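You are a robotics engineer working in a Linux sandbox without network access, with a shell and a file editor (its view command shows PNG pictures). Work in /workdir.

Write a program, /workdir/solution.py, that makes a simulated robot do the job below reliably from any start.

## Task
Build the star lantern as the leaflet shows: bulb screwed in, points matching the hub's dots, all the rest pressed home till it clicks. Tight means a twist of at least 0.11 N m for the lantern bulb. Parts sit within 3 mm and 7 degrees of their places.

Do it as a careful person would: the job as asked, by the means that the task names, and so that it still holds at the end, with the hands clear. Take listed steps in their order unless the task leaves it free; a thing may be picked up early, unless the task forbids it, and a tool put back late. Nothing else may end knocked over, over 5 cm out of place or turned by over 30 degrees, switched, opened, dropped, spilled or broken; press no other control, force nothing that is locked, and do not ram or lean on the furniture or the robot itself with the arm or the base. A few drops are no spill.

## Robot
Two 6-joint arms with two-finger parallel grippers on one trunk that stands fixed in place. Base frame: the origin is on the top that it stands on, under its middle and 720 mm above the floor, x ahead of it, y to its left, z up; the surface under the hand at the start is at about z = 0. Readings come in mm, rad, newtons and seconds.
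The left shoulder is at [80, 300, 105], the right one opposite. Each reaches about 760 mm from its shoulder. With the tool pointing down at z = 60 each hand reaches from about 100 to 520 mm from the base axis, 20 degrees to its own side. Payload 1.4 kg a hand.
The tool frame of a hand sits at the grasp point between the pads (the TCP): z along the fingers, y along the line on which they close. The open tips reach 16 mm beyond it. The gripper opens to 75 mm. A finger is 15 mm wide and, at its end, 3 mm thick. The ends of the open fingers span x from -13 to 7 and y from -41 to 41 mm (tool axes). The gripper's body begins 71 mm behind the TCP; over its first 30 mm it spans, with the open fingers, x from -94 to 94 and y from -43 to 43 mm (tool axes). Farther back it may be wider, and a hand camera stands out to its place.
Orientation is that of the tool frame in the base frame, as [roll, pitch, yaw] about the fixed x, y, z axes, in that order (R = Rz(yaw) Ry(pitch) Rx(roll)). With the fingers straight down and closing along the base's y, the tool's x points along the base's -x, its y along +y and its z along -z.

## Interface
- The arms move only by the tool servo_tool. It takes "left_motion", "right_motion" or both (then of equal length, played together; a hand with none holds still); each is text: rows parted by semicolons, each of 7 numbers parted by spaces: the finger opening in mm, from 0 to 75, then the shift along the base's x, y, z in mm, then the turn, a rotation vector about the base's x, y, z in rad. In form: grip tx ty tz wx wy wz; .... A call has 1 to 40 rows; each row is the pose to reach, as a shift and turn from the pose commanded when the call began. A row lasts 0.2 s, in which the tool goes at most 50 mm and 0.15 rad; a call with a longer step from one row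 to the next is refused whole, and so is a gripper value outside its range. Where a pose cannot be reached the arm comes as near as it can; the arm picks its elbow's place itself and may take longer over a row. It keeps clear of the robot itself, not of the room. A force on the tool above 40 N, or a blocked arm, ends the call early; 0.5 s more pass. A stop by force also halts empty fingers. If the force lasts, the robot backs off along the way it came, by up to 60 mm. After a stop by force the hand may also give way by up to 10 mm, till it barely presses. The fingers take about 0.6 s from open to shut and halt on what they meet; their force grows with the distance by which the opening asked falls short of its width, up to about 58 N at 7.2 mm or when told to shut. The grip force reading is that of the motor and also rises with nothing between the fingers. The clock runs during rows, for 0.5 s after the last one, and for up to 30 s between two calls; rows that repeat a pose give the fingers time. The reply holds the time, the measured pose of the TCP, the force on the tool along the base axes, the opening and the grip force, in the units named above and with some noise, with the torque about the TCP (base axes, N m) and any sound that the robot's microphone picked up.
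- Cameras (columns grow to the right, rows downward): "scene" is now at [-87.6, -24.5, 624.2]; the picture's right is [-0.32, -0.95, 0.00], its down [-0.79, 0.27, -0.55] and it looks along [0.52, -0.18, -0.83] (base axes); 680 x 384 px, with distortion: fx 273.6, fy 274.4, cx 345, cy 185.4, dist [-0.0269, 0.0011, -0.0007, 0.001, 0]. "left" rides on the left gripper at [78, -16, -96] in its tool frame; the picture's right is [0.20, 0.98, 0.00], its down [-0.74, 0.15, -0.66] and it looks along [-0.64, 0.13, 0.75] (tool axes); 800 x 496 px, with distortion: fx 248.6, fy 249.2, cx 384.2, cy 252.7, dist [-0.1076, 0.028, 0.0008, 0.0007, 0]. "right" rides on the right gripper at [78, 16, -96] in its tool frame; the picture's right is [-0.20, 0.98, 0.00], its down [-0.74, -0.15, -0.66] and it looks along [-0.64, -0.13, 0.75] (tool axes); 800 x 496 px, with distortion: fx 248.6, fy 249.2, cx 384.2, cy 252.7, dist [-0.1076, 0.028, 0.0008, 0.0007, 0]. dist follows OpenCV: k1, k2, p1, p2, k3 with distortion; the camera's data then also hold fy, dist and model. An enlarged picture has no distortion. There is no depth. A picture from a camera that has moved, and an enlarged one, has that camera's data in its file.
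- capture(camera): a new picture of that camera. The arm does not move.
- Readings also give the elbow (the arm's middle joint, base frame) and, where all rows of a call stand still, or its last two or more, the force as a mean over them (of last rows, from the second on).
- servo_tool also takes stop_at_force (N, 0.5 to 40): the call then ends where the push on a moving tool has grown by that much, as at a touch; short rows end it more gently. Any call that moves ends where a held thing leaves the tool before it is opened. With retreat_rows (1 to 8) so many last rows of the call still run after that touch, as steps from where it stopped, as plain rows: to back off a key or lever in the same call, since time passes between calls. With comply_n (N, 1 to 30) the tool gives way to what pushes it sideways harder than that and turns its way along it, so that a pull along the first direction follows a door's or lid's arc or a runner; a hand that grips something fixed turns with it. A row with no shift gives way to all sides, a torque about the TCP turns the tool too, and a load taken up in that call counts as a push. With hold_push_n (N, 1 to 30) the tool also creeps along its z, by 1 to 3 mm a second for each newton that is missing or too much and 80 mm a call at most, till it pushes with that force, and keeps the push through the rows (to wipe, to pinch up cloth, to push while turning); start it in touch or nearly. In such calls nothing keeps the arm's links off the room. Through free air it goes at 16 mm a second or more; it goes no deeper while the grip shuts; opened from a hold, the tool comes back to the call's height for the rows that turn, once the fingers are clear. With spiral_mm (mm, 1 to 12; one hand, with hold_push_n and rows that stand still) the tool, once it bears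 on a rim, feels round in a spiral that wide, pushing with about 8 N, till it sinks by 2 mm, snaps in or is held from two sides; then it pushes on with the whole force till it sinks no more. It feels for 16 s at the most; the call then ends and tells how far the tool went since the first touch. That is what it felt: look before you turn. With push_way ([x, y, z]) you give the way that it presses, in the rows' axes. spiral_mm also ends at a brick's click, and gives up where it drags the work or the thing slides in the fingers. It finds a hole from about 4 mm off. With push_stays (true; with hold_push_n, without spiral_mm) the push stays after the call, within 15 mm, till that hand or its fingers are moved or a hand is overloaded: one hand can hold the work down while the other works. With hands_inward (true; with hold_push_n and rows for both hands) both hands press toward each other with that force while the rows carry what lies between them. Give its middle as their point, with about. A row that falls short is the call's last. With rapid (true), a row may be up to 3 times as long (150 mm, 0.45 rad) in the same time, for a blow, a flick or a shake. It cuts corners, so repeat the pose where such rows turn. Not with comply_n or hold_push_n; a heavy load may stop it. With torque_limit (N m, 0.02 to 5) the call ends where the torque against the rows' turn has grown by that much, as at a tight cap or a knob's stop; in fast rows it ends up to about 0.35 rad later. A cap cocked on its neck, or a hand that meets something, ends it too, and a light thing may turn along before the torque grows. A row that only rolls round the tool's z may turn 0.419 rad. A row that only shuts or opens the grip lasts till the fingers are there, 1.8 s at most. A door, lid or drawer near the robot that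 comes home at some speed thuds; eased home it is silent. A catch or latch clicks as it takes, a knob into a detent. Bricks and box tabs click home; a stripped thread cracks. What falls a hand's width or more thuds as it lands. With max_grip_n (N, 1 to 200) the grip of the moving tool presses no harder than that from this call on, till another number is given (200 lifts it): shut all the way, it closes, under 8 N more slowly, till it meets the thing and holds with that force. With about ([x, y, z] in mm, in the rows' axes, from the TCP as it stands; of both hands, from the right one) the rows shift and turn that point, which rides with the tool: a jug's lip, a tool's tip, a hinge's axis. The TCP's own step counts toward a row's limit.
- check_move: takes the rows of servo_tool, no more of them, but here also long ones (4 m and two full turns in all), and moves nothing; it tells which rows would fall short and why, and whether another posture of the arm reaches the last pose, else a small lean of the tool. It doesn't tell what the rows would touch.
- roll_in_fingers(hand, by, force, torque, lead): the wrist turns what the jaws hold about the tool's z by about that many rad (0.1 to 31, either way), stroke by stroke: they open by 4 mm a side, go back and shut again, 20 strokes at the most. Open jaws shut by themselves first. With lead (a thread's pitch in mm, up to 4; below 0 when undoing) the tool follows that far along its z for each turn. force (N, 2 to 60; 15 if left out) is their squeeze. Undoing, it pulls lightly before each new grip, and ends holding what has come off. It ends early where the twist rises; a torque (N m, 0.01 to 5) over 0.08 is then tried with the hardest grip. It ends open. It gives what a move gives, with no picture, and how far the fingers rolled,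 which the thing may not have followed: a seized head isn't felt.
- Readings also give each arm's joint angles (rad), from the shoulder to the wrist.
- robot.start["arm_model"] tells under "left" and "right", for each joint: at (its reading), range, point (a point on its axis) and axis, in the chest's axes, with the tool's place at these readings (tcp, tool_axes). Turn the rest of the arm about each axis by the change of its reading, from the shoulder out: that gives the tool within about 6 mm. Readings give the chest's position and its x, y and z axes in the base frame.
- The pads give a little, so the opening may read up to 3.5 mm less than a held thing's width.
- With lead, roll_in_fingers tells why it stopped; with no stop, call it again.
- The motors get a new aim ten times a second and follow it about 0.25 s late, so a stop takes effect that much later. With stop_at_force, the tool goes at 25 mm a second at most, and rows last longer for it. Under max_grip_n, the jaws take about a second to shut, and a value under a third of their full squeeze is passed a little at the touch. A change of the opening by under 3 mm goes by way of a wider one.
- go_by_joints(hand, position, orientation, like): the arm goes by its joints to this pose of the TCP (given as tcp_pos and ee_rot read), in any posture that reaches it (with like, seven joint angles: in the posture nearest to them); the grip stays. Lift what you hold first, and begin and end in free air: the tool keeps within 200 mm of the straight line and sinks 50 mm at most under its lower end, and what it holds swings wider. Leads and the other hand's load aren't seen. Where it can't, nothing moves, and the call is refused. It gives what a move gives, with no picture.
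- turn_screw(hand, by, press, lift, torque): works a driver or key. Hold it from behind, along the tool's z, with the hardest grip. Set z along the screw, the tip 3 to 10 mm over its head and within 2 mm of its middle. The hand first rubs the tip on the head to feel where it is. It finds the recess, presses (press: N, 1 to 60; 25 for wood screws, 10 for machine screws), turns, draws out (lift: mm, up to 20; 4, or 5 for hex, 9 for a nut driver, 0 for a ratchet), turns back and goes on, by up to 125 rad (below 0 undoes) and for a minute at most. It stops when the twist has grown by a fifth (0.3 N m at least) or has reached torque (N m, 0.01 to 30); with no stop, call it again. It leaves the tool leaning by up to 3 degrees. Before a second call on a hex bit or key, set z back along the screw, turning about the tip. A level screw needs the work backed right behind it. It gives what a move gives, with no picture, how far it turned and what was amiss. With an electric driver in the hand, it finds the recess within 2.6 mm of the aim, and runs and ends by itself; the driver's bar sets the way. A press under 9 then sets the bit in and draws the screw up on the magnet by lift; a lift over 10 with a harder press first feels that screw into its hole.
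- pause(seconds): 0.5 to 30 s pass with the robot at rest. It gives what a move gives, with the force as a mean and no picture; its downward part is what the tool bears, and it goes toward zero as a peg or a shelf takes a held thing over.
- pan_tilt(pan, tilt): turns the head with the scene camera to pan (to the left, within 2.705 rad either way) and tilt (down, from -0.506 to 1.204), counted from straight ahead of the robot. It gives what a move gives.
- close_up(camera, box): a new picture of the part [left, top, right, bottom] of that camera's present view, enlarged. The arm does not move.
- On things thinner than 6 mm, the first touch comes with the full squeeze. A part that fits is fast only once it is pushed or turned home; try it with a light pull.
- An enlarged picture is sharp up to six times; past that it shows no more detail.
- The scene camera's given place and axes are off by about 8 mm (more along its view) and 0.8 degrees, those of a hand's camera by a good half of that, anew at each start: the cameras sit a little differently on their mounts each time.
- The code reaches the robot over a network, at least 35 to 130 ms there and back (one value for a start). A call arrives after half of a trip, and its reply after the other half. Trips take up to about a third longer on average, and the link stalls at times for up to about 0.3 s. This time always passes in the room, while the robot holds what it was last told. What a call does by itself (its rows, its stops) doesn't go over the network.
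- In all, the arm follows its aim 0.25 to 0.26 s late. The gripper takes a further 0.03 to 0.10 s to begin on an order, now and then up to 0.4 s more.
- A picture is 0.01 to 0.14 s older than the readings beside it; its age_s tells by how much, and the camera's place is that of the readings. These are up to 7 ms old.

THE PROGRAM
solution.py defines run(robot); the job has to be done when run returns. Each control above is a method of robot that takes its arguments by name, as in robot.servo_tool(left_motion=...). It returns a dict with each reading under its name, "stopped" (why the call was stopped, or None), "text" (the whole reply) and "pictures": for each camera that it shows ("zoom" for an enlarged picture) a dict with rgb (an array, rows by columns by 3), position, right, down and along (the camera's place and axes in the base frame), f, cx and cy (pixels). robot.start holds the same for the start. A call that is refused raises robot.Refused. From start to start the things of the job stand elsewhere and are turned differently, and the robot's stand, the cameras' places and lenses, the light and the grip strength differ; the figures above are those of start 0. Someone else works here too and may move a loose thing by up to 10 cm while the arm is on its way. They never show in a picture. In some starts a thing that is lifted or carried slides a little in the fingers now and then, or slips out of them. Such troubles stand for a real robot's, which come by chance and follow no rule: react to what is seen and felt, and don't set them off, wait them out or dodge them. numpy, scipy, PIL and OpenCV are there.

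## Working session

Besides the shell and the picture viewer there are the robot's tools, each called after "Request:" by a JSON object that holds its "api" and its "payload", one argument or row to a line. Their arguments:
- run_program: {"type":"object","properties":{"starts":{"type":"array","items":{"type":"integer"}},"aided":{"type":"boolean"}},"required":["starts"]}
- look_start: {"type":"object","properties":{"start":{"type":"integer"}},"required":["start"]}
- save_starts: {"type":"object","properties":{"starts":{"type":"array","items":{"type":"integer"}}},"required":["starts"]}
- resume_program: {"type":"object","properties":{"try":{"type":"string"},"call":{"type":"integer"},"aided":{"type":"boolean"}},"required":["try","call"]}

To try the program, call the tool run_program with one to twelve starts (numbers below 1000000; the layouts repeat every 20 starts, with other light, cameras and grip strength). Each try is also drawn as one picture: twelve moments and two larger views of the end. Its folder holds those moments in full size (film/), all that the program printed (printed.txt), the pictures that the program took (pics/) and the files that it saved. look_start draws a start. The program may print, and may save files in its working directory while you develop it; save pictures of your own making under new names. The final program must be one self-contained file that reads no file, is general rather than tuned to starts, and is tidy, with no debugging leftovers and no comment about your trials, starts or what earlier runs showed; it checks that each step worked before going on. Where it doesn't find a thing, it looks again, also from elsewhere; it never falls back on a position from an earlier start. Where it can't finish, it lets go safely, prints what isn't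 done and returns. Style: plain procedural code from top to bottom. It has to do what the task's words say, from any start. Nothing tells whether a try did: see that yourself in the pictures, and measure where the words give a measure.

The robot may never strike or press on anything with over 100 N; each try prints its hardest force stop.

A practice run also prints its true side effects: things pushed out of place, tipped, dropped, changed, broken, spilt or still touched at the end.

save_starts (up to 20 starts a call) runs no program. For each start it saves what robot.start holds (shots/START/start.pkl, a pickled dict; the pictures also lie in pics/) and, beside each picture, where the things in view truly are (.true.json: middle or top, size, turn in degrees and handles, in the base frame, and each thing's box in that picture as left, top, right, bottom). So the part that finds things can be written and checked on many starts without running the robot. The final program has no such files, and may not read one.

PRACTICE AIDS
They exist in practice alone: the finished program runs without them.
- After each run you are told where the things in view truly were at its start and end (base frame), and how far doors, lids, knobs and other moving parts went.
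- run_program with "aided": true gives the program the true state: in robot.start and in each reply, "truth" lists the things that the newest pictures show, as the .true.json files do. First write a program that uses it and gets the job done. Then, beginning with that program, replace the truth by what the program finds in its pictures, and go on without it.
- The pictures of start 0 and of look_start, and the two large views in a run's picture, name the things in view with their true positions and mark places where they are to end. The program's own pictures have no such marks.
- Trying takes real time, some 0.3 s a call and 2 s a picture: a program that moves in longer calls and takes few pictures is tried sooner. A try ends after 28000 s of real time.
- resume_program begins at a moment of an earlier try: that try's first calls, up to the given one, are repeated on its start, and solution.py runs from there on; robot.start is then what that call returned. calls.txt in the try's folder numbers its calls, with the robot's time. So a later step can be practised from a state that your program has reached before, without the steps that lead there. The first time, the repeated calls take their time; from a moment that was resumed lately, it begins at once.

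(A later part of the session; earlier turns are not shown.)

```bash
cd /workdir/dev; cat f_plan.py
```

```text
from e_find import *
# ---------------------------------------------------------------- grasps

def finger_back(z):
    return np.interp(z, [-71, -58, -40, -12, 16], [-88, -75, -51, -26.5, -5])


def fan(kind, centre, width, depth, floor, pitches, steepest, axes=np.eye(4), leans=(), cost=0.0, slack=8, aside=0.0, axis=None):
    """Grasps that close on one pair of faces, or across a round axis, pitched about the closing line. The tips pass the
    centre by depth. Those pitched by steepest at most may mount the part, and keep above floor. Grasps with the same
    key hold the part alike; the part follows a lean, and the shift aside, as the pads close. They open by slack a side."""
    grasps = []
    for side in (0,) if kind in ROUND else (0, 180):
        for pitch in pitches:
            hold = shift(*centre) @ axes @ spin("z", side) @ spin("y", pitch) @ DOWN @ shift(-1, 0, depth - 16)
            final = abs(pitch) <= steepest
            if final:
                hold = shift(z=max(0.0, floor - apply(hold, [[-5, 0, 16], [7, 0, 16]])[:, 2].min())) @ hold
            x, y, z = apply(inv(hold), MESH[kind]["points"]).T
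            if ((abs(y) - width / 2 > 1.5) & (abs(y) - width / 2 < slack + 6) & (z < 15.7) & (x < 8) & (x > finger_back(z))).any():
                continue
            for turn in range(0, 360, 15) if kind in ROUND else [0]:
                for lean in (0, *leans, *(-lean for lean in leans)):
                    pose = spin("z", turn) @ hold
                    grasps.append(dict(key=(width, round(math.degrees(turn_of(axes).sum())), side, pitch), hold=pose, width=width,
                                       final=final, lean=lean, slack=slack, axis=UP if kind in ROUND else axis,
                                       tool=shift(aside) @ turned(pose, axes[:3, 0] * math.radians(lean), centre),
                                       centre=apply(inv(pose), centre), cost=cost + (lean / 8) ** 2))
    return grasps


def eye_grasps(kind, pitches, cost):
    """Grasps on the square eye with one finger over its stem. Their pitch rolls the part about its length."""
    return [grasp for pitch in pitches
            for grasp in fan(kind, (0, 0, 5), 13.7, 0.7 - abs(pitch) / 28, 0, [pitch], 36, spin("z", 90), cost=cost, slack=5, aside=-2)]


def skirt_grasps():
    """Grasps round the tassel's skirt, which serve to move and to roll it."""
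    return [grasp for roll in range(-165, 181, 15)
            for grasp in fan("tassel", (48, 0, -4.3), 22.4, 3.5, 0, (0, -25, 25, -50, 50), -1, spin("x", roll), axis=np.eye(3)[0])]


GRASPS = {kind: fan(kind, (5.5, 0, 10), 54, 4.5, 5.5, (0, -12, 12, -24, 24, -33, 33, -40, 40), 25, leans=(6, 12))
          for kind in ("red point", "yellow point", "green point")}
GRASPS["bulb"] = fan("bulb", (0, 0, 21), 18, 5, 14, (0, -15, 15, -30, 30, -50, 50, -90, 90, -70, 70), 50)
GRASPS["battery"] = fan("battery", (0, 0, 22), 12, 4, 16, (0, -15, 15, -30, 30, -50, 50, -90, 90, -70, 70), 50)
GRASPS["ring"] = fan("ring", (0, 0, 13), 71.2, 6, 6, (0, -15, 15, -30, 30), 30)
GRASPS["dome"] = fan("dome", (0, 0, 51.5), 17.4, 4.5, 47, (0, -15, 15, -30, 30), 30)
GRASPS["loop"] = (fan("loop", (0, 0, 6.5), 13.7, 2.5, 3.8, (0, -15, 15, -30, 30), 30, leans=(8,)) +
                  eye_grasps("loop", (0, -15, 15, -30, 30), 12))
GRASPS["tassel"] = (fan("tassel", (0, 0, 6.5), 13.7, 2.5, 3.4, range(-36, 37, 12), 36, leans=(8, 16)) +
                    eye_grasps("tassel", range(-54, 55, 9), 4) + skirt_grasps())
TOOLS = {kind: np.array([grasp["tool"] for grasp in grasps]) for kind, grasps in GRASPS.items()}

# ---------------------------------------------------------------- room to move

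CELL, CORNER, TALL = 2.0, np.array([-400.0, -1000.0]), 2000.0
FOLDED = np.array([0.0, -0.25, 1.75, 1.35, math.pi / 2, 0.0])
GIRTH = np.array([[58 * math.cos(a), 58 * math.sin(a), 0] for a in np.arange(8) * math.pi / 4] + [[0, 0, -58]])
LANTERN = join(*(moved(MESH[kind], seat) for kind, seat in STEPS))


@functools.lru_cache(maxsize=None)
def gripper_points(hand, width, opening, margin):
    """Points on the gripper, grown by a margin, and in the space that its fingers sweep between two openings."""
    def span(a, b, step):
        return np.linspace(a, b, 2 + int((b - a) / step))

    points = []
    for z in (16, 11, 5, -3, -12, -22, -33, -45, -58):
        more = margin + 0.04 * (16 - z)
        thick = np.interp(z, [-58, -40, -12, 16], [27, 16.9, 6.3, 2.2])
        points += [(x, s * y, z) for x in span(finger_back(z) - more, 7 + more, 9) for s in (-1, 1)
                   for y in span(width / 2 + 1, opening / 2 + thick + more, 9)]
    more = margin + 1
    side = max(43, opening / 2 + 27) + more
    points += [(x, y, z) for x in span(-94 - more, 10 + more, 15) for y in span(-side, side, 15) for z in (-71 + more, -105)]
    points += [(x, 16 * MIRROR[hand] + y, z) for x, z in ((35, -90), (62, -100), (78, -93), (94 + more, -82 + more), (112 + more, -100), (80, -135))
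               for y in (-25 - more, 0, 25 + more)]
    points += [(-44 + 45 * math.cos(a), 45 * math.sin(a), z) for a in np.arange(8) * math.pi / 4 for z in (-130, -200)]
    return np.array(points)


def arm_points(hand, q):
    """Points round the elbow, the forearm and the wrist."""
    bends = np.array([q[1], q[1] + q[2] - ELBOW_BEND, q[1] + q[2] + q[3]])
    links = np.array([UPPER_ARM, FOREARM, WRIST_LINK])
    elbow, forearm_end, wrist = np.c_[20 + np.cumsum(links * np.sin(bends)), np.zeros(3), np.cumsum(links * np.cos(bends))]
    chain = np.array([elbow, (elbow + forearm_end) / 2, forearm_end, wrist])
    return apply(shift(*shoulder(hand)) @ spin("z", math.degrees(q[0])), (chain[:, None] + GIRTH).reshape(-1, 3))


def height_map(job, hand, but=None, more=()):
    """The height of whatever a hand has to keep above, cell by cell."""
    H = hub_pose(job["cal"])
    patches = []
    for mesh, U in placed_meshes(job, but) + [(BOARD, H), *more]:
        corners = apply(U, mesh["points"])[mesh["quads"]]
        patches += zip(corners[:, :, 2].max(1), corners)

    def block(x0, x1, y0, y1, top, T=H):
        patches.append((top, apply(T, [[x0, y0, 0], [x1, y0, 0], [x1, y1, 0], [x0, y1, 0]])))

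    def column(T, r, top):
        patches.append((top, apply(T, [[r * math.cos(a), r * math.sin(a), 0] for a in np.arange(12) * math.pi / 6])))

    for k in range(20):
        block(LEAFLET[0] + 4.8 * k, FAR_WALL, *LEAFLET[1:], 13.3 * (k + 1))
    for inset, top in ((0, 25), (25, 50), (50, 75)):
        block(SHIRT[0] + inset, FAR_WALL, SHIRT[1] + inset / 2, SHIRT[2] - inset / 2, top)
    block(FAR_WALL, 1500, -1500, 1500, TALL)
    block(-1500, 1500, -1500, -SIDE_WALL, TALL)
    block(-1500, 1500, SIDE_WALL + 100, 1500, TALL)
    column(shift(5), 66, 40)
    column(shift(-5), 50, TALL)
    for arm in HANDS:
        at = shift(*shoulder(arm))
        block(-36, 36, -101, 101, 6, at)
        column(at, 45, 150)
        if arm != hand and "parking" in job[arm]:
            block(-110, 300, -85, 85, TALL, at @ spin("z", math.degrees(job[arm]["parking"][0])))
    heights = np.zeros((1000, 700), np.float32)
    for top, corners in sorted(patches, key=lambda patch: patch[0]):
        cv2.fillConvexPoly(heights, np.round((corners[:, :2] - CORNER) / CELL * 8).astype(np.int32), float(top), shift=3)
    return heights


def clearance(heights, points):
    column, row = np.clip(np.round((points[:, :2] - CORNER) / CELL).astype(int), 0, [699, 999]).T
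    return float((points[:, 2] - heights[row, column]).min())


def off_upper_arm(hand, q, points):
    """The least distance of points from the arm's own upper link."""
    out = np.array([math.cos(q[0]), math.sin(q[0]), 0])
    along = out * math.sin(q[1]) + [0, 0, math.cos(q[1])]
    relative = points - shoulder(hand) - 20 * out
    return float(np.linalg.norm(relative - np.clip(relative @ along, 0, UPPER_ARM)[:, None] * along, axis=1).min())


def reach_costs(job, hand, poses, widths):
    """How awkward it is for an arm to bring its fingers to each pose, round things of these widths (without end where
    it can't), and the poses, raised a little where the tips would touch the ground."""
    lean = np.degrees(np.arccos(np.clip(-poses[:, 2, 2], -1, 1)))
    tips = np.stack([poses[:, :3] @ [x, 0, 16, 1] + s * (widths[:, None] / 2 + 5) * poses[:, :3, 1] for x in (-5, 7) for s in (-1, 1)])
    lift = np.maximum(0.0, 1.5 - (tips[..., 2] - ground_at(job, tips)).min(0))
    poses = poses.copy()
    poses[:, 2, 3] += lift
    room = np.minimum(*(joint_room(true_joints(hand, shift(z=z) @ poses, job["cal"])) + z / 1000 for z in (0, 30)))
    costs = 4 * np.maximum(0.0, 1 - room / 0.3) + 4 * np.maximum(0.0, 1 - room / 0.12) + 0.5 * lift ** 2 + lean / 30 + (lean / 30) ** 2
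    for arm, U in job["failures"]:
        costs += 5 * (arm == hand) * (np.linalg.norm((U - poses)[:, :3] * [40, 40, 40, 1], axis=(1, 2)) < 25)
    return np.where((lean < 75) & (lift < 4) & (room > 0.05), costs, np.inf), poses


def room_cost(job, hand, T, grasp, heights):
    """What it costs that the gripper is hemmed in at T, and how wide it may open there."""
    q = true_joints(hand, T, job["cal"])
    if clearance(heights, arm_points(hand, q)) > 0:
        for cost, slack, margin in ((0, 8, 5), (1.5, 5, 2.5), (4, 3, 1)):
            opening = min(75.0, grasp["width"] + 2 * min(slack, grasp["slack"]))
            points = apply(T, gripper_points(hand, grasp["width"], opening, margin))
            if clearance(heights, points) > 0 and off_upper_arm(hand, q, points) > 36:
                return cost, opening
    return math.inf, None


def best_grasps(job, kind, pose, maps, mounting=False):
    """For each hand and way to hold the part at this pose: the cheapest grasp."""
    table = {}
    grasps = GRASPS[kind]
    own = np.array([math.inf if mounting and (grasp["lean"] or not grasp["final"]) else grasp["cost"] for grasp in grasps])
    for hand in HANDS:
        costs, goals = reach_costs(job, hand, pose @ TOOLS[kind], np.array([grasp["width"] for grasp in grasps]))
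        costs += own
        for i in np.argsort(costs)[:np.isfinite(costs).sum()]:
            key = hand, grasps[i]["key"]
            best = table[key]["cost"] if key in table else math.inf
            if costs[i] < best:
                more, opening = room_cost(job, hand, goals[i], grasps[i], maps[hand])
                if costs[i] + more < best:
                    table[key] = dict(grasps[i], hand=hand, cost=costs[i] + more, goal=goals[i], opening=opening, part=pose)
    return table


def resting_places(job, part):
    """Poses on free, flat spots beside the lantern where a part may be put down to be taken anew."""
    kind = part["kind"]
    heights = np.minimum(*(height_map(job, hand, part, [(LANTERN, hub_pose(job["cal"]))]) for hand in HANDS))
    free = []
    reach = int((min(RADIUS[kind], 45) + 18) / CELL)
    for x in range(170, 540, 20):
        for y in range(-500, 501, 20):
            column, row = ((np.array([x, y]) - CORNER) / CELL).astype(int)
            patch = heights[row - reach:row + reach, column - reach:column + reach]
            if np.ptp(patch) < 1 and patch.max() < 10:
                free.append((x, y, float(patch.max())))
    spots = []
    for wish in ((300, 0), (200, 0), (400, 0), (300, -130), (300, 130), (380, -300), (380, 300), (480, -150), (480, 150), (330, -480)):
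        left = [spot for spot in free if all(math.dist(spot, other) > 50 for other in spots)]
        spots += [min(left, key=lambda spot: math.dist(spot[:2], wish))] if left else []
    attitudes = [] if kind == "bulb" else [np.eye(4)]
    if kind in ("bulb", "battery") and part["pose"][2, 2] < 0.5:
        attitudes.append(spin("y", 90))
    if kind == "tassel":
        roll = math.degrees(math.atan2(part["pose"][2, 1], part["pose"][2, 2]))
        attitudes = [spin("y", -5) @ spin("x", math.copysign(step, roll)) for step in (0, 28, 63, 125) if step < abs(roll) + 10]
    return [shift(*spot) @ spin("z", yaw) @ resting(kind, attitude) for spot in spots for attitude in attitudes
            for yaw in ([0] if kind in ROUND and attitude[2, 2] > 0.5 else range(0, 360, 30))]


def plan(job, part, seat, aside=False):
    """The next grasp on a loose part, and where to take the part: to its seat or, if no one grasp serves for both or it
    is only to be put aside, to a resting place on the way. None if there is no way."""
    kind = part["kind"]
    maps = {hand: height_map(job, hand, part) for hand in HANDS}
    picks = best_grasps(job, kind, part["pose"], maps)
    direct = {key: (put["cost"], put, True) for key, put in best_grasps(job, kind, hub_pose(job["cal"]) @ seat, maps, True).items()}
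    by_rest = {}

    def cheapest(table, *onwards):
        return min(((table[key]["cost"] + onward[key][0], key, onward[key]) for onward in onwards for key in table if key in onward),
                   default=(math.inf, None, None), key=lambda way: way[0])

    if picks and (aside or cheapest(picks, direct)[0] > 8):
        tables = [best_grasps(job, kind, pose, maps) for pose in resting_places(job, part)]
        for table in tables * 3:
            rest = min(cheapest(table, direct, by_rest)[0], 100 if aside else math.inf) + 5
            for key, put in table.items():
                if not put["lean"] and put["cost"] + rest < by_rest.get(key, [math.inf])[0]:
                    by_rest[key] = put["cost"] + rest, put, False
    cost, key, onward = cheapest(picks, by_rest, {} if aside else direct)
    return key and dict(cost=cost, part=part, pick=picks[key], put=onward[1], mounts=onward[2])


def in_the_way(job, part, kind, seat):
    """Whether a loose part lies so near a seat that it would hinder the work there or be shut in."""
    footprint = np.ones((500, 500), np.uint8)
    for corners in apply(seat, MESH[kind]["points"])[MESH[kind]["quads"]]:
        cv2.fillConvexPoly(footprint, np.round(corners[:, :2] + 250).astype(np.int32), 0)
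    points = apply(inv(hub_pose(job["cal"])) @ part["pose"], MESH[part["kind"]]["points"])
    column, row = np.clip(np.round(points[:, :2] + 250).astype(int), 0, 499).T
    return cv2.distanceTransform(footprint, cv2.DIST_L2, 3)[row, column].min() < 10


def raised(job, hand, T, height):
    """T lifted by as much of the height as the arm can reach."""
    for lift in np.linspace(height, 0, 8):
        if joint_room(true_joints(hand, shift(z=lift) @ T, job["cal"])) > 0.03:
            break
    return shift(z=lift) @ T


def route(job, hand, goal, heights, load=np.zeros((0, 3))):
    """Joint angles along a free way to the goal (joint angles): straight, or higher up, or by the folded posture."""
    cal, start = job["cal"], joints(job, hand)
    opening = 5.0 * math.ceil(max(gap(job, hand), job[hand]["grip"]) / 5)

    def above(q, height):
        T = true_tool(hand, q, cal)
        top = raised(job, hand, T, max(0.0, height - T[2, 3]))[2, 3] - T[2, 3]
        return [q] + [true_joints(hand, shift(z=z) @ T, cal) for z in np.linspace(0, top, 5)[1:] if top > 1]

    def off_trunk(q):
        return np.r_[MIRROR[hand] * min(MIRROR[hand] * q[0], 0.8), q[1:]]

    def worst(path, margin):
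        points = np.vstack([gripper_points(hand, opening, opening, margin), load])
        fine = np.vstack([np.linspace(a, b, 2 + int(np.abs(b - a).max() / 0.05)) for a, b in zip(path, path[1:])])
        return min(clearance(heights, np.vstack([apply(true_tool(hand, q, cal), points), arm_points(hand, q)])) for q in fine)

    for margin in (10, 1):
        ways = []
        for height, detour in ((0, 0), (90, 0), (115, 0), (145, 0), (115, 1), (145, 1), (115, 2), (145, 2), (180, 0), (180, 2)):
            up, down = above(start, height), above(goal, height)[::-1]
            a, b = off_trunk(up[-1]), off_trunk(down[0])
            between = [[], [a, b], [a, np.r_[a[0], FOLDED[1:5], a[5]], np.r_[b[0], FOLDED[1:5], b[5]], b]][detour]
            ways.append((worst([up[-1], *between, down[0]], margin), up[1:] + between + down))
            if ways[-1][0] > 12:
                break
        room, path = max(ways, key=lambda way: way[0])
        if room > -1:
            return path
    return None


def choose_parking(job, hand):
    """The folded posture, swung as far outward as the room allows."""
    heights = height_map(job, hand)
    for swing in np.arange(1.2, -0.5, -0.1):
        q = FOLDED + [-MIRROR[hand] * swing, 0, 0, 0, 0, 0]
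        if clearance(heights, apply(tool_at(hand, q), gripper_points(hand, 75, 75, 40))) > 0:
            break
    return q
```

```bash
cd /workdir/dev; cat g_skills.py; cat rep.sh seg.sh m.py ov.py lv.py edit.py
```

```text
from f_plan import *
# ---------------------------------------------------------------- going places

def held_part(job, hand):
    return next((part for part in job["parts"] if part["state"] == "held" and part["hand"] == hand), None)


def miss(job, hand, T):
    """How far the fingertips are from where T wants them, a turn counting as it would at 40 mm."""
    now = tool(job, hand)
    return norm(apply(now, [0, 0, 12]) - apply(T, [0, 0, 12])) + 40 * norm(turn_of(T @ inv(now)))


def move_to(job, hand, T, grip=None, tolerance=2.0, tries=1, mm=25.0):
    """Goes straight to T, and makes up for what is missing so many times."""
    path = line_to(job, hand, T)
    if path is None or not glide(job, hand, path, grip, mm):
        return False
    for _ in range(tries):
        if not tolerance < miss(job, hand, T) < 12 or not glide(job, hand, path[-1:]):
            break
    dbg_note("moved, off by", (tool(job, hand)[:3, 3] - T[:3, 3]).round(1), np.degrees(turn_of(tool(job, hand) @ inv(T))).round(1))
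    return miss(job, hand, T) < 8


def rise(job, hand, height, grip=None):
    path = line_to(job, hand, raised(job, hand, tool(job, hand), height))
    return path is not None and glide(job, hand, path, grip, 20.0)


def way_out(T):
    """Upward, as far as that lies along the pads of a tool at T."""
    return unit(UP - T[2, 1] * T[:3, 1])


def draw_back(job, hand, height=45):
    """Takes the open fingers off a part."""
    T = tool(job, hand)
    path = line_to(job, hand, shift(*14 * way_out(T)) @ T) if abs(T[2, 1]) > 0.15 else None
    if path is not None:
        glide(job, hand, path, mm=10.0, ease=False)
    rise(job, hand, height - (tool(job, hand) - T)[2, 3])


def travel(job, hand, goal, grip=None):
    """Takes the hand, with what it holds, by a free way to the goal (joint angles)."""
    part = held_part(job, hand)
    load = apply(part["pose"], MESH[part["kind"]]["points"]) if part else np.zeros((0, 3))
    path = None if goal is None or joint_room(goal) < 0 else route(job, hand, goal, height_map(job, hand), load)
    if path is None or not glide(job, hand, path, grip):
        dbg_note("no way", hand, goal, path is None)
        return False
    if np.abs(joints(job, hand) - goal).max() > 0.025:
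        dbg_note("late", (joints(job, hand) - goal).round(3))
        glide(job, hand, [goal])
    return np.abs(joints(job, hand) - goal).max() < 0.06


def park(job, hand):
    goal = job[hand]["parking"]
    return np.abs(joints(job, hand) - goal).max() < 0.08 or travel(job, hand, goal)


def call_on(job, hand):
    """Gets the other hand out of this one's way."""
    return park(job, HANDS[hand == "left"])


# ---------------------------------------------------------------- calibrating and searching

def star_mesh(job):
    return join(HUB, *(moved(MESH[part["kind"]], part["pose"]) for part in job["parts"] if part["state"] == "mounted"))


def find_hub(job):
    for place in ((330, -130), (330, 130), (330, -330), (330, 330), (200, 0), (480, 0)):
        for pose in find_in(job, scene_view(job, (*place, 0), 640), "hub"):
            view = look(job, "scene", pose[:3, 3], 80)
            fits = [fit_resting(job, view, "hub", pose @ spin("z", 72 * k), ()) for k in range(5)]
            pose, _, known = max(fits, key=lambda fit: fit[1])
            job["cal"][HUB_PLACE] = *pose[:2, 3], math.radians(yaw_of(pose))
            job["hub_found"] = True
            pose, _, known = refit(view, HUB, pose, 15, 1)
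            learn_from_hub(job, view, inv(view["pose"]) @ pose, known)
            return True
    return False


def sight_fingers(job, hand):
    """Learns how the hand's camera sits, from where it sees the fingers."""
    mesh, half = finger_mesh(gap(job, hand)), gap(job, hand) / 2
    view = look(job, hand, apply(tool(job, hand), [[x, y, z] for x, z in ((0, 16), (7, -30)) for y in (-half, half)]), 18)
    to_camera = inv(view["pose"]) @ tool(job, hand)
    guesses = [frame(np.array(offset)) @ to_camera for offset in [(0, 0, 0)] + [(x, y, 0) for x in (-4, 4) for y in (-4, 4)]]
    stiff = spread(8, 0.8)
    seen, quality, known = max((fit_pose(view, mesh, T, stiff, (30, 16, 8, 4), prior=to_camera) for T in guesses), key=lambda fit: fit[1])
    dbg_fit(view, mesh, seen, (), quality)
    if quality > 0.3:
        learn(job, view, lambda cal: inv(camera_pose(view, cal)) @ true_tool(hand, view["joints"], cal), seen, known, False)
    dbg_note("fingers", hand, "%.2f" % quality, job["cal"][SEAT[hand]][:3].round(1), np.degrees(job["cal"][SEAT[hand]][3:]).round(2))
    return quality > 0.3


def sight_hub(job, hand):
    """Learns the arm's errors from where its camera sees the hub."""
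    H = hub_pose(job["cal"])
    view = look(job, hand, H[:3, 3], 95)
    covers = robot_cover(job, view) if view else []
    for _, pose in match(view, "hub", [H], 50, covers, level=False) if view else ():
        pose, quality, known = refit(view, HUB, pose, 10, 4, covers, (24, 14, 7, 4))
        dbg_note("hub", hand, "%.2f" % quality, (pose[:3, 3] - H[:3, 3]).round(1), np.degrees(turn_of(pose @ inv(H))).round(1))
        if quality > 0.45:
            learn_from_hub(job, view, inv(view["pose"]) @ pose, known)
            return True
    return False


def viewpoint(job, hand, place, bearing, lean, back):
    """Joint angles from which the hand's camera sees a place from behind the fingers. bearing counts from the way in
    which the place lies from the shoulder; the hand stays back by so much, or by more if it can't reach."""
    heights = height_map(job, hand)
    way = place[:2] - shoulder(hand)[:2]
    heading = math.degrees(math.atan2(way[1], way[0]))
    for short in range(0, 300, 20):
        T = (shift(place[0], place[1], 115) @ spin("z", heading) @ shift(-short) @ spin("y", -lean) @ spin("z", bearing) @
             shift(-back) @ DOWN)
        q = true_joints(hand, T, job["cal"])
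        points = apply(T, gripper_points(hand, 75, 75, 25))
        if joint_room(q) > 0.08 and clearance(heights, points) > 15 and off_upper_arm(hand, q, points) > 40:
            return q
    return None


def calibrate(job, hand):
    call_on(job, hand)
    sights = 0
    for k, (bearing, lean, back) in enumerate(((0, 20, 40), (60, 10, 20), (-60, 10, 20), (0, 0, 150), (-25, 30, 0), (25, 5, 80))):
        if sights < 4 and travel(job, hand, viewpoint(job, hand, hub_pose(job["cal"])[:3, 3], bearing, lean, back), 30 if k % 2 else 70):
            if k < 2 or not job[hand]["seen"]:
                job[hand]["seen"] |= sight_fingers(job, hand)
            sights += sight_hub(job, hand)
    return sights >= 2 and job[hand]["seen"]


def all_found(job, kinds):
    return not any(missing(job, kind) > 0 for kind in kinds)


def look_round(job, kinds, places):
    for x, y in places:
        if not all_found(job, kinds):
            take_stock(job, scene_view(job, apply(hub_pose(job["cal"]), [x, y, 0]), 620))


def search(job, kinds):
    """Looks over the table, with the head and then with the hands, till no part of these kinds is missing."""
    H = hub_pose(job["cal"])
    for hand in HANDS:
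        park(job, hand)
    look_round(job, kinds, ((90, -170), (90, 230), (-170, -170), (-170, 230), (0, -430), (0, 470), (-250, -450), (280, 330)))
    for back, bearing in ((130, 0), (40, 45), (40, -45)):
        for x, y in ((0, -350), (-100, -500), (120, -480), (-280, -480), (-200, -250), (110, -170), (0, 400), (-200, 350), (200, 300), (-200, 0)):
            place = apply(H, [x, y, 0])
            hand = min(HANDS, key=lambda arm: norm(place - shoulder(arm)))
            if not all_found(job, kinds) and call_on(job, hand) and travel(job, hand, viewpoint(job, hand, place, bearing, 10, back)):
                take_stock(job, look(job, hand, place, 170))
    return all_found(job, kinds)


# ---------------------------------------------------------------- taking a part and putting it down

SQUEEZE = 30


def forget(job, part):
    job["parts"] = [other for other in job["parts"] if other is not part]
    return False


def sight_loose(job, hand, part):
    """Finds a loose part anew with a hand's camera. One that is not near its place any more is forgotten."""
    kind, old = part["kind"], part["pose"]
    place = middle_of(kind, old)
    view = look(job, hand, place, RADIUS[kind] + 22)
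    sure, pose = recognise(job, view, kind, place, 20, part) if view else (0, None)
    if sure < 0.5:
        view = look(job, hand, place, RADIUS[kind] + 130)
        pose = next(find_in(job, view, kind, part), None) if view else None
    if pose is None:
        job["mirages"].append((kind, place))
        return forget(job, part)
    if kind in ROUND and angle(old[:3, 2], pose[:3, 2]) < 20:
        pose[:3, :3] = frame(turn=turn_between(old[:3, 2], pose[:3, 2]))[:3, :3] @ old[:3, :3]
    part["pose"] = pose
    for other in doubles(job, kind, middle_of(kind, pose), part):
        if other["state"] == "loose":
            forget(job, other)
    return True


def take(job, part, grasp):
    """Grips a loose part and lifts it. Gives False if it isn't in the hand; what was seen of it is then noted."""
    hand, kind = grasp["hand"], part["kind"]
    above = raised(job, hand, shift(*(way_out(grasp["goal"]) - UP) * 20) @ grasp["goal"], 55)
    if not (call_on(job, hand) and travel(job, hand, true_joints(hand, above, job["cal"]), grasp["opening"])):
        job["failures"].append((hand, grasp["goal"]))
        return False
    if not sight_loose(job, hand, part):
        return False
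    (cost,), (goal,) = reach_costs(job, hand, np.array([part["pose"] @ grasp["tool"]]), np.array([grasp["width"]]))
    more, opening = room_cost(job, hand, goal, grasp, height_map(job, hand, part)) if cost < math.inf else (0, None)
    change = norm(turn_of(goal @ inv(grasp["goal"])))
    dbg_note("seen from above", kind, (goal - grasp["goal"])[:3, 3].round(1), np.degrees(turn_of(goal @ inv(grasp["goal"]))).round(1), cost, more)
    if cost + more > grasp["cost"] + 5 or change > 0.35 or norm((goal - grasp["goal"])[:3, 3]) > 25:
        job["failures"].append((hand, grasp["goal"]))
        return False
    hold = inv(part["pose"]) @ goal
    out = way_out(goal)
    top = ((apply(part["pose"], MESH[kind]["points"]) - apply(goal, [0, 0, 16])) @ out).max()
    for k, height in enumerate((np.clip(top + 4, 12, 24), 0, 0, 0)):
        if not move_to(job, hand, shift(*height * out) @ part["pose"] @ hold, opening, tries=2):
            break
        view = look(job, hand, middle_of(kind, part["pose"]), RADIUS[kind] + 8)
        pose, quality, _ = fit_resting(job, view, kind, part["pose"], robot_cover(job, view), (20, 10, 5), 3.0) if view else (None, 0, 0)
        if quality < 0.3:
            break
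        part["pose"] = pose
        off = apply(inv(tool(job, hand)) @ shift(*height * out) @ pose @ hold, grasp["centre"]) - grasp["centre"]
        dbg_note("approach", round(height), "quality %.2f" % quality, "off", off.round(1))
        if height == 0 and (np.abs(off) < np.array([2.2, 3.0, 1.5]) * (0.8 + 0.25 * k)).all():
            return grip(job, hand, part, grasp)
    job["failures"].append((hand, grasp["goal"]))
    draw_back(job, hand)
    return False


def grip(job, hand, part, grasp):
    kind, origin = part["kind"], tool(job, hand)
    seen = inv(origin) @ part["pose"]
    opening = job[hand]["grip"]
    set_grip(job, hand, 0, max_grip_n=SQUEEZE)
    dbg_note("gripped", kind, gap(job, hand), job["reading"][hand + "_grasp_force"])
    if not -3.5 < gap(job, hand) - grasp["width"] < 1.8:
        set_grip(job, hand, opening)
        job["failures"].append((hand, grasp["goal"]))
        draw_back(job, hand)
        return False
    centre = apply(grasp["hold"], grasp["centre"])
    at = apply(seen, centre)
    if grasp["axis"] is None:
        turn = turn_between(seen[:3, :3] @ grasp["hold"][:3, 1], [0, 1, 0])
    else:
        axis = seen[:3, :3] @ grasp["axis"]
        turn = turn_between(axis, axis * [1, 0, 1])
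    part.update(state="held", hand=hand, pose=shift(y=-at[1]) @ turned(seen, turn, at), centre=centre, width=gap(job, hand),
                origin=origin, opening=opening)
    rise(job, hand, 45)
    return check_hold(job, part, first=True)


def still_held(job, part):
    """Whether the fingers still have the part; if not, they open and it is forgotten."""
    if gap(job, part["hand"]) > part["width"] - 3.5:
        return True
    dbg_note("LOST", part["kind"], gap(job, part["hand"]))
    set_grip(job, part["hand"], part["opening"])
    return forget(job, part)


def sight_held(job, view, part, covers=(), first=False):
    """Finds how the part sits in the fingers. After the first time it is taken to stay so, unless it has plainly slid
    down between the pads or swung about them."""
    kind, T = part["kind"], tool(job, part["hand"])
    mesh = EDGES[kind]
    old = T @ part["pose"]
    at = apply(old, part["centre"])
    covers = robot_cover(job, view) + list(covers)
    ray = unit(at - view["pose"][:3, 3])
    if first:
        pose, quality, _ = refit(view, mesh, old, (1.5, 0.6, 1.2), (1.2, 4, 1.2), covers, (20, 10, 5), T, part["centre"])
        pose = shift(*-0.5 * ray * (ray @ (apply(pose, part["centre"]) - at))) @ pose
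    else:
        pose, quality = old, refit(view, mesh, old, 0.15, 0.2, covers, (4,), T, part["centre"])[1]
    if first and kind in ("tassel", "loop") or quality < (0.45 if first else 0.8 * part["quality"]):
        axes = turned(T, turn_between(T[:3, 2], -way_out(T)), at)
        guesses = [turned(old, T[:3, 1] * a, at) for a in np.radians([0, -8, 8, -16, 16, -28, 28])]
        kept, least = pose, quality + (0.03 if first else 0.1)
        for guess in [old] + [guess for _, guess in match(view, kind, guesses, 15, covers, level=False)[:4]]:
            prior = shift(*(at - apply(guess, part["centre"]))) @ guess
            slid, better, _ = refit(view, mesh, guess, (1, 0.5, 4), (1.2, 6, 1.2), covers, (24, 12, 6, 4), axes, part["centre"], prior)
            plain = np.linalg.norm(np.cross(apply(slid, mesh["points"]) - apply(kept, mesh["points"]), ray), axis=1).max() > 1.3
            if plain and better > least:
                pose, quality, least = slid, better, better
    change = inv(T) @ pose @ inv(part["pose"])
    dbg_note("held", kind, "%.2f" % quality, (apply(change, apply(inv(T), at)) - apply(inv(T), at)).round(1), np.degrees(turn_of(change)).round(1))
    part.update(pose=inv(T) @ pose, quality=quality if first else part["quality"])


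def check_hold(job, part, first=False):
    if not still_held(job, part):
        return False
    sight_held(job, look(job, part["hand"], apply(pose_of(job, part), MESH[part["kind"]]["points"]), 10), part, first=first)
    return True


def carry(job, part, T, height):
    """Takes the held part to where the tool is so high above T."""
    hand = part["hand"]
    arrived = travel(job, hand, true_joints(hand, raised(job, hand, T, height), job["cal"]))
    if not arrived and still_held(job, part):
        arrived = travel(job, hand, true_joints(hand, raised(job, hand, T, height), job["cal"]))
    return still_held(job, part) and arrived


def let_go(job, part, opening):
    hand = part["hand"]
    bear_on(job, hand, [(tool(job, hand), 0 * UP, 3)], UP)
    part.update(state="loose", pose=pose_of(job, part))
    set_grip(job, hand, opening)
    draw_back(job, hand)


def set_down(job, part, T, opening):
    """Lowers the held part from above the tool's pose T till it bears on the ground, and lets go."""
    hand = part["hand"]
    move_to(job, hand, shift(z=5) @ T)
    bear_on(job, hand, [(T, 0 * UP, 3), (shift(z=-2) @ T, -1.2 * UP, 5)], apply(part["pose"], part["centre"]))
    let_go(job, part, opening)
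    sight_loose(job, hand, part)


def put_down(job, part, put, goal):
    """Sets the held part down so that it rests at the goal."""
    if carry(job, part, goal @ inv(part["pose"]), 40) and check_hold(job, part):
        T = goal @ inv(part["pose"])
        set_down(job, part, T if joint_room(true_joints(part["hand"], T, job["cal"])) > 0.02 else put["goal"], put["opening"])


def put_back(job, part):
    """Sets the held part down where it was taken; failing that, right under the hand."""
    if carry(job, part, part["origin"], 40):
        set_down(job, part, part["origin"], part["opening"])
    elif any(other is part for other in job["parts"]):
        points = apply(pose_of(job, part), MESH[part["kind"]]["points"])
        set_down(job, part, shift(z=-max(0.0, clearance(height_map(job, part["hand"]), points))) @ tool(job, part["hand"]), part["opening"])
#!/bin/bash
# rep.sh RUN : one line per start
for d in /workdir/runs/$1_start*; do echo "== $(basename $d) $(grep -E 'END' $d/log.txt | cut -c1-60) $(grep MISSING $d/log.txt | cut -d']' -f1,2 | cut -c1-80)"; awk '/PLAN/{p++} /LOST/{l++} /touch/{t++} /STEP/{printf "%s%s:%s/p%d/t%d%s ", substr($5,1,4), ($0 ~ /False/ ? "-FAIL" : ""), $NF, p, t, (l? "/LOST" l : ""); p=0;t=0;l=0} /Traceback/{printf "CRASH "} END{print ""}' $d/log.txt; done
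#!/bin/bash
# seg.sh RUN_start STEPNO(1-13) [pattern to drop] [lines]
awk -v n=$2 '/CHECKPOINT/ && !/hover/{k++} k==n' /workdir/runs/$1/log.txt | grep -vE "${3:-guess|moved|held|star |carrier}" | cut -c1-${5:-150} | head -${4:-40}
import sys,cv2,numpy as np,glob
# m.py RUN_start:n,n,n ...   4 per row
out=[]
for a in sys.argv[1:]:
    run,ns=a.split(':')
    for n in ns.split(','):
        for k in (range(int(n.split('-')[0]),int(n.split('-')[1])+1) if '-' in n else [int(n)]):
            i=cv2.imread('/workdir/runs/%s/ov/%03d.jpg'%(run,k)); i=cv2.resize(i,(375,233),interpolation=cv2.INTER_AREA); cv2.putText(i,run[9:]+':%d'%k,(4,18),0,.55,(0,255,255),2); out.append(i)
c=min(4,len(out))
while len(out)%c: out.append(out[0]*0)
cv2.imwrite('/workdir/pics/a.png',np.vstack([np.hstack(out[i:i+c]) for i in range(0,len(out),c)]))
import sys,glob,cv2,numpy as np
# ov.py run n n n-n ...  -> pics/a.png
run=glob.glob('/workdir/runs/*'+sys.argv[1])[-1] if '/' not in sys.argv[1] else sys.argv[1]
ns=[]
for a in sys.argv[2:]:
    if '-' in a: x,y=map(int,a.split('-')); ns+=range(x,y+1)
    else: ns.append(int(a))
ims=[]
for n in ns:
    i=cv2.imread('%s/ov/%03d.jpg'%(run,n))
    if i is None: continue
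    i=cv2.resize(i,None,fx=min(800/i.shape[1],499/i.shape[0]),fy=min(800/i.shape[1],499/i.shape[0])); i=cv2.copyMakeBorder(i,0,500-i.shape[0],0,800-i.shape[1],0); cv2.putText(i,str(n),(4,28),0,1,(0,255,255),2); ims.append(i)
cols=1 if len(ims)==1 else 2 if len(ims)<=4 else 3 if len(ims)<=9 else 4
while len(ims)%cols: ims.append(ims[0]*0)
m=np.vstack([np.hstack(ims[i:i+cols]) for i in range(0,len(ims),cols)]); s=min(1,1500/m.shape[1])
cv2.imwrite('/workdir/pics/a.png',cv2.resize(m,None,fx=s,fy=s,interpolation=cv2.INTER_AREA))
import pickle,glob,builtins
for n in 'dbg_fit dbg_reading dbg_view dbg_state_of dbg_checkpoint'.split(): setattr(builtins,n,lambda *a:None)
builtins.dbg_note=lambda *a:print('   ',*a)
from h_main import *
from dbg import draw,sheet
np.set_printoptions(suppress=True,linewidth=200,precision=2)
def views(run):
    d=glob.glob('/workdir/runs/*'+run)[-1]; V=pickle.load(open(d+'/views.pkl','rb')); F=sorted(glob.glob(d+'/pics/*zoom*.png'),key=lambda f:int(f.split('/')[-1].split('_')[0]))
    for v,f in zip(V,F): v['file']=f
    if len(F)!=len(V): print('pics',len(F),'views',len(V))
    return {v['n']:v for v in V}
def load(v):
    rgb=cv2.imread(v['file'])[...,::-1].copy()
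    return pickle.loads(v['state']),dict(v,**make_view(dict(rgb=rgb,f=v['f'],cx=v['centre'][0],cy=v['centre'][1])))
def sub(f,a,b):
    t=open(f).read(); assert t.count(a)==1,(f,a,t.count(a)); open(f,'w').write(t.replace(a,b))
def between(f,a,b,new):
    t=open(f).read(); i=t.index(a); j=t.index(b,i) if b else len(t); open(f,'w').write(t[:i]+new+t[j:])
```

```bash
cd /workdir/dev; cat e7.py; for s in 2 4; do echo == $s; grep -E "turned|twist|more|STEP" /workdir/runs/018_start$s/log.txt | cut -c1-130 | tail -42; done
```

```text
def crack_test(job, hand):
    def pose(yaw): return job["star"] @ shift(z=30) @ spin("z", yaw) @ DOWN @ shift(-1, 0, -11)
    way = job["star"][:2, 3] - shoulder(hand)[:2]
    yaw = math.degrees(math.atan2(way[1], way[0])) - yaw_of(job["star"]) + 60
    travel(job, hand, true_joints(hand, raised(job, hand, pose(yaw), 40), job["cal"]), 34)
    move_to(job, hand, pose(yaw)); set_grip(job, hand, 0, max_grip_n=200)
    for k in range(1, 16):
        bear_on(job, hand, [(pose(yaw - 2 * k), -0.5 * UP, 2), (pose(yaw - 2 * k), -0.5 * UP, 2)], UP)
        dbg_note("crack", 2 * k, round(wrap(yaw - yaw_of(inv(job["star"]) @ tool(job, hand) @ inv(DOWN))), 1), job["reading"][hand + "_moment"], job["reading"][hand + "_grasp_force"], tbulb())
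    bear_on(job, hand, [(tool(job, hand), 0 * UP, 2)], UP); set_grip(job, hand, 34); rise(job, hand, 45)
def dev_run(robot):
    job = begin(robot); prepare(job)
    if fit_step(job, *STEPS[0]): crack_test(job, [h for h in HANDS if np.abs(joints(job, h) - job[h]["parking"]).max() > 0.1][0])
== 2
[94 107s p48] turned 190 17.4 [0.0, 0.02, 0.07] ([334.0, 150.0, 39.0], -176.0, 0)
[102 126s p48] turned 380 17.0 [0.12, 0.1, 0.08] ([333.0, 150.0, 38.0], -6.0, 0)
[110 145s p48] turned 570 17.0 [0.05, 0.01, 0.09] ([333.0, 150.0, 37.0], 164.0, 0)
[118 164s p48] turned 760 17.0 [0.05, 0.05, 0.06] ([333.0, 150.0, 36.0], -26.0, 0)
[127 183s p48] turned 949 17.0 [0.03, -0.11, 0.07] ([333.0, 150.0, 35.0], 145.0, 0)
[136 203s p48] turned 1138 17.0 [-0.05, -0.09, 0.16] ([333.0, 150.0, 34.0], 23.0, 0)
[143 215s p48] twist False 1.4 [-0.11, -0.06, 0.18] ([333.0, 150.0, 34.0], 23.0, 0)
[144 217s p48] twist False 1.2 [-0.04, -0.07, 0.23] ([333.0, 150.0, 34.0], 22.0, 0)
[145 218s p48] twist False 1.5 [-0.08, -0.11, 0.23] ([333.0, 150.0, 34.0], 20.0, 0)
[146 220s p48] twist False 1.3 [-0.02, -0.07, 0.26] ([333.0, 150.0, 34.0], 19.0, 0)
[147 221s p48] twist False 1.0 [-0.02, -0.03, 0.28] ([333.0, 150.0, 34.0], 18.0, 0)
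[148 222s p48] twist False 1.3 [0.0, -0.1, 0.27] ([333.0, 150.0, 34.0], 17.0, 0)
[149 224s p48] twist False 0.9 [-0.08, -0.07, 0.23] ([333.0, 150.0, 34.0], 16.0, 0)
[150 225s p48] twist False 1.5 [-0.01, -0.09, 0.27] ([333.0, 150.0, 34.0], 15.0, 0)
[151 226s p48] twist False 1.0 [-0.03, -0.03, 0.27] ([333.0, 150.0, 34.0], 14.0, 0)
[152 228s p48] twist False 0.7 [-0.07, 0.04, 0.27] ([333.0, 150.0, 34.0], 13.0, 0)
[157 239s p48] turned 1316 17.0 [-0.05, 0.08, 0.19] ([333.0, 150.0, 34.0], 13.0, 0)
[165 252s p48] twist False 1.8 [-0.05, -0.04, 0.12] ([333.0, 150.0, 34.0], 13.0, 0)
[166 254s p48] twist False 0.5 [-0.01, -0.09, 0.23] ([333.0, 150.0, 34.0], 13.0, 0)
[167 255s p48] twist False 1.1 [-0.02, -0.04, 0.23] ([333.0, 150.0, 34.0], 12.0, 0)
[168 256s p48] twist False 1.1 [0.01, 0.07, 0.27] ([333.0, 150.0, 34.0], 11.0, 0)
[169 258s p48] twist False 1.0 [-0.01, 0.0, 0.25] ([333.0, 150.0, 34.0], 12.0, 0)
[170 259s p48] twist False 1.3 [-0.02, -0.05, 0.22] ([333.0, 150.0, 34.0], 11.0, 0)
[171 261s p48] twist False 1.2 [-0.03, -0.07, 0.22] ([333.0, 150.0, 34.0], 12.0, 0)
[172 262s p48] twist False 1.2 [-0.08, -0.03, 0.24] ([333.0, 150.0, 34.0], 11.0, 0)
[173 264s p48] twist False 1.0 [-0.02, -0.02, 0.28] ([333.0, 150.0, 34.0], 11.0, 0)
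[174 265s p48] twist True 1.0 [0.01, 0.02, 0.29] ([333.0, 150.0, 34.0], 11.0, 0)
[177 268s p48] STEP bulb True 209s
== 4
[92 109s p49] turned 189 17.6 [-0.02, -0.01, 0.12] ([333.0, -50.0, 40.0], 68.0, 1)
[101 129s p49] turned 379 17.2 [-0.01, -0.07, 0.08] ([333.0, -49.0, 38.0], -120.0, 1)
[110 148s p49] turned 568 17.2 [-0.08, 0.04, 0.11] ([333.0, -50.0, 38.0], 51.0, 1)
[118 167s p49] turned 758 17.2 [0.0, 0.1, 0.11] ([333.0, -50.0, 36.0], -138.0, 1)
[126 186s p49] turned 947 17.2 [-0.07, 0.0, 0.07] ([333.0, -50.0, 35.0], 33.0, 0)
[134 205s p49] turned 1137 17.2 [0.03, -0.05, 0.22] ([333.0, -50.0, 34.0], -92.0, 0)
[141 218s p49] twist False 1.1 [0.12, 0.02, 0.22] ([333.0, -50.0, 34.0], -92.0, 0)
[142 219s p49] twist False 0.8 [0.02, -0.08, 0.24] ([333.0, -50.0, 34.0], -93.0, 0)
[143 220s p49] twist False 0.9 [0.15, -0.01, 0.28] ([333.0, -50.0, 34.0], -94.0, 0)
[144 222s p49] twist False 1.3 [0.12, -0.04, 0.26] ([333.0, -50.0, 34.0], -95.0, 0)
[145 223s p49] twist False 0.4 [0.08, -0.02, 0.28] ([333.0, -50.0, 34.0], -96.0, 0)
[146 224s p49] twist False 1.2 [0.08, -0.11, 0.28] ([333.0, -50.0, 34.0], -96.0, 0)
[147 226s p49] twist True 0.7 [0.17, -0.07, 0.29] ([333.0, -50.0, 34.0], -97.0, 0)
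[150 229s p49] STEP bulb True 168s
```

```bash
cd /workdir/dev; for s in 2 4 16; do echo == $s; grep -E "crack" /workdir/runs/018_start$s/log.txt | cut -c1-130 | tail -16; done; ls /workdir/runs/018_start4; cat /workdir/runs/018_start4/printed.txt | tail -20
```

```text
== 2
[181 273s p48] crack 2 1.1 [-0.04, -0.05, 0.23] 54.2 ([333.0, 150.0, 34.0], 12.0, 0)
[182 275s p48] crack 4 1.8 [-0.01, -0.03, 0.39] 53.6 ([333.0, 150.0, 34.0], 11.0, 0)
[183 276s p48] crack 6 2.5 [0.07, 0.05, 0.53] 54.3 ([333.0, 150.0, 34.0], 11.0, 0)
[184 278s p48] crack 8 4.5 [0.08, -0.01, 0.52] 53.7 ([333.0, 150.0, 34.0], 11.0, 0)
[185 279s p48] crack 10 7.0 [0.06, 0.05, 0.47] 54.4 ([333.0, 150.0, 34.0], 11.0, 0)
[186 280s p48] crack 12 8.9 [0.04, 0.07, 0.45] 53.6 ([333.0, 150.0, 34.0], 11.0, 0)
[187 282s p48] crack 14 10.8 [0.05, 0.05, 0.45] 53.7 ([333.0, 150.0, 34.0], 11.0, 0)
[188 283s p48] crack 16 12.4 [0.07, 0.05, 0.52] 54.1 ([333.0, 150.0, 34.0], 11.0, 0)
[189 284s p48] crack 18 14.4 [-0.03, 0.05, 0.53] 54.1 ([333.0, 150.0, 34.0], 11.0, 0)
[190 286s p48] crack 20 16.1 [-0.01, 0.11, 0.54] 53.6 ([333.0, 150.0, 34.0], 11.0, 0)
[191 287s p48] crack 22 17.9 [0.05, 0.1, 0.56] 54.3 ([333.0, 150.0, 34.0], 11.0, 1)
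[192 289s p48] crack 24 19.9 [0.15, 0.12, 0.54] 54.3 ([333.0, 150.0, 34.0], 11.0, 1)
[193 290s p48] crack 26 22.3 [0.14, 0.09, 0.47] 53.4 ([333.0, 150.0, 34.0], 11.0, 1)
[194 291s p48] crack 28 25.1 [0.1, 0.09, 0.41] 54.1 ([333.0, 150.0, 34.0], 11.0, 0)
[195 293s p48] crack 30 26.9 [0.08, 0.0, 0.42] 54.4 ([333.0, 150.0, 34.0], 11.0, 0)
== 4
[155 235s p49] crack 2 0.8 [0.04, -0.16, 0.22] 57.5 ([333.0, -50.0, 34.0], -97.0, 0)
[156 237s p49] crack 4 2.6 [0.02, -0.14, 0.25] 57.3 ([333.0, -50.0, 34.0], -99.0, 0)
[157 238s p49] crack 6 4.7 [0.05, -0.18, 0.3] 57.6 ([333.0, -50.0, 34.0], -101.0, 0)
[158 239s p49] crack 8 6.3 [0.04, -0.16, 0.3] 57.1 ([333.0, -50.0, 34.0], -103.0, 0)
[159 241s p49] crack 10 7.9 [0.01, -0.13, 0.37] 57.2 ([333.0, -50.0, 34.0], -104.0, 0)
[160 242s p49] crack 12 8.6 [0.17, -0.2, 0.59] 57.2 ([333.0, -50.0, 34.0], -105.0, 0)
[161 244s p49] crack 14 10.2 [0.05, -0.14, 0.6] 57.0 ([333.0, -50.0, 34.0], -105.0, 0)
[162 245s p49] crack 16 12.3 [-0.03, -0.02, 0.6] 57.1 ([333.0, -50.0, 34.0], -105.0, 0)
[163 246s p49] crack 18 14.5 [-0.11, 0.09, 0.51] 57.3 ([333.0, -50.0, 34.0], -104.0, 0)
[164 248s p49] crack 20 16.2 [0.03, -0.11, 0.58] 56.7 ([333.0, -50.0, 34.0], -105.0, 0)
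[165 249s p49] crack 22 18.2 [-0.03, -0.07, 0.6] 57.4 ([333.0, -50.0, 34.0], -105.0, 0)
[166 250s p49] crack 24 20.0 [0.06, -0.12, 0.63] 57.0 ([333.0, -50.0, 34.0], -105.0, 0)
[167 252s p49] crack 26 21.8 [0.03, -0.09, 0.62] 56.9 ([333.0, -50.0, 34.0], -105.0, 0)
[168 253s p49] crack 28 23.3 [-0.02, -0.02, 0.67] 56.7 ([333.0, -50.0, 34.0], -105.0, 0)
[169 255s p49] crack 30 25.7 [-0.04, -0.05, 0.66] 57.5 ([333.0, -50.0, 34.0], -105.0, 0)
== 16
[166 252s p46] crack 2 1.1 [0.08, -0.12, 0.19] 60.4 ([383.0, -99.0, 34.0], -15.0, 0)
[167 253s p46] crack 4 1.9 [0.05, -0.19, 0.43] 59.9 ([383.0, -99.0, 34.0], -16.0, 0)
[168 254s p46] crack 6 2.7 [0.11, -0.13, 0.56] 59.6 ([383.0, -99.0, 34.0], -16.0, 0)
[169 256s p46] crack 8 4.7 [0.03, -0.06, 0.55] 60.0 ([383.0, -99.0, 34.0], -16.0, 0)
[170 257s p46] crack 10 6.5 [-0.13, 0.02, 0.53] 59.8 ([383.0, -99.0, 34.0], -16.0, 0)
[171 259s p46] crack 12 8.5 [-0.06, -0.1, 0.56] 59.5 ([383.0, -100.0, 34.0], -16.0, 0)
[172 260s p46] crack 14 10.1 [-0.17, 0.0, 0.56] 59.7 ([383.0, -100.0, 34.0], -16.0, 0)
[173 261s p46] crack 16 12.1 [-0.01, -0.1, 0.62] 60.2 ([383.0, -100.0, 34.0], -16.0, 0)
[174 263s p46] crack 18 14.0 [-0.09, -0.07, 0.62] 59.5 ([383.0, -100.0, 34.0], -16.0, 0)
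[175 264s p46] crack 20 15.8 [-0.07, -0.01, 0.7] 59.8 ([383.0, -100.0, 34.0], -16.0, 0)
[176 265s p46] crack 22 17.7 [-0.04, -0.13, 0.68] 60.0 ([383.0, -100.0, 34.0], -16.0, 0)
[177 267s p46] crack 24 19.8 [-0.06, -0.06, 0.61] 60.1 ([383.0, -100.0, 34.0], -16.0, 0)
[178 268s p46] crack 26 21.7 [-0.05, 0.11, 0.62] 59.8 ([383.0, -100.0, 34.0], -16.0, 0)
[179 270s p46] crack 28 24.0 [-0.11, 0.05, 0.57] 59.9 ([383.0, -100.0, 34.0], -16.0, 0)
[180 271s p46] crack 30 26.6 [-0.02, -0.01, 0.55] 60.7 ([383.0, -100.0, 34.0], -16.0, 0)
calls.txt
film
film.png
log.txt
ov
pics
printed.txt
solution.py
state_55.pkl
state_68.pkl
views.pkl
```

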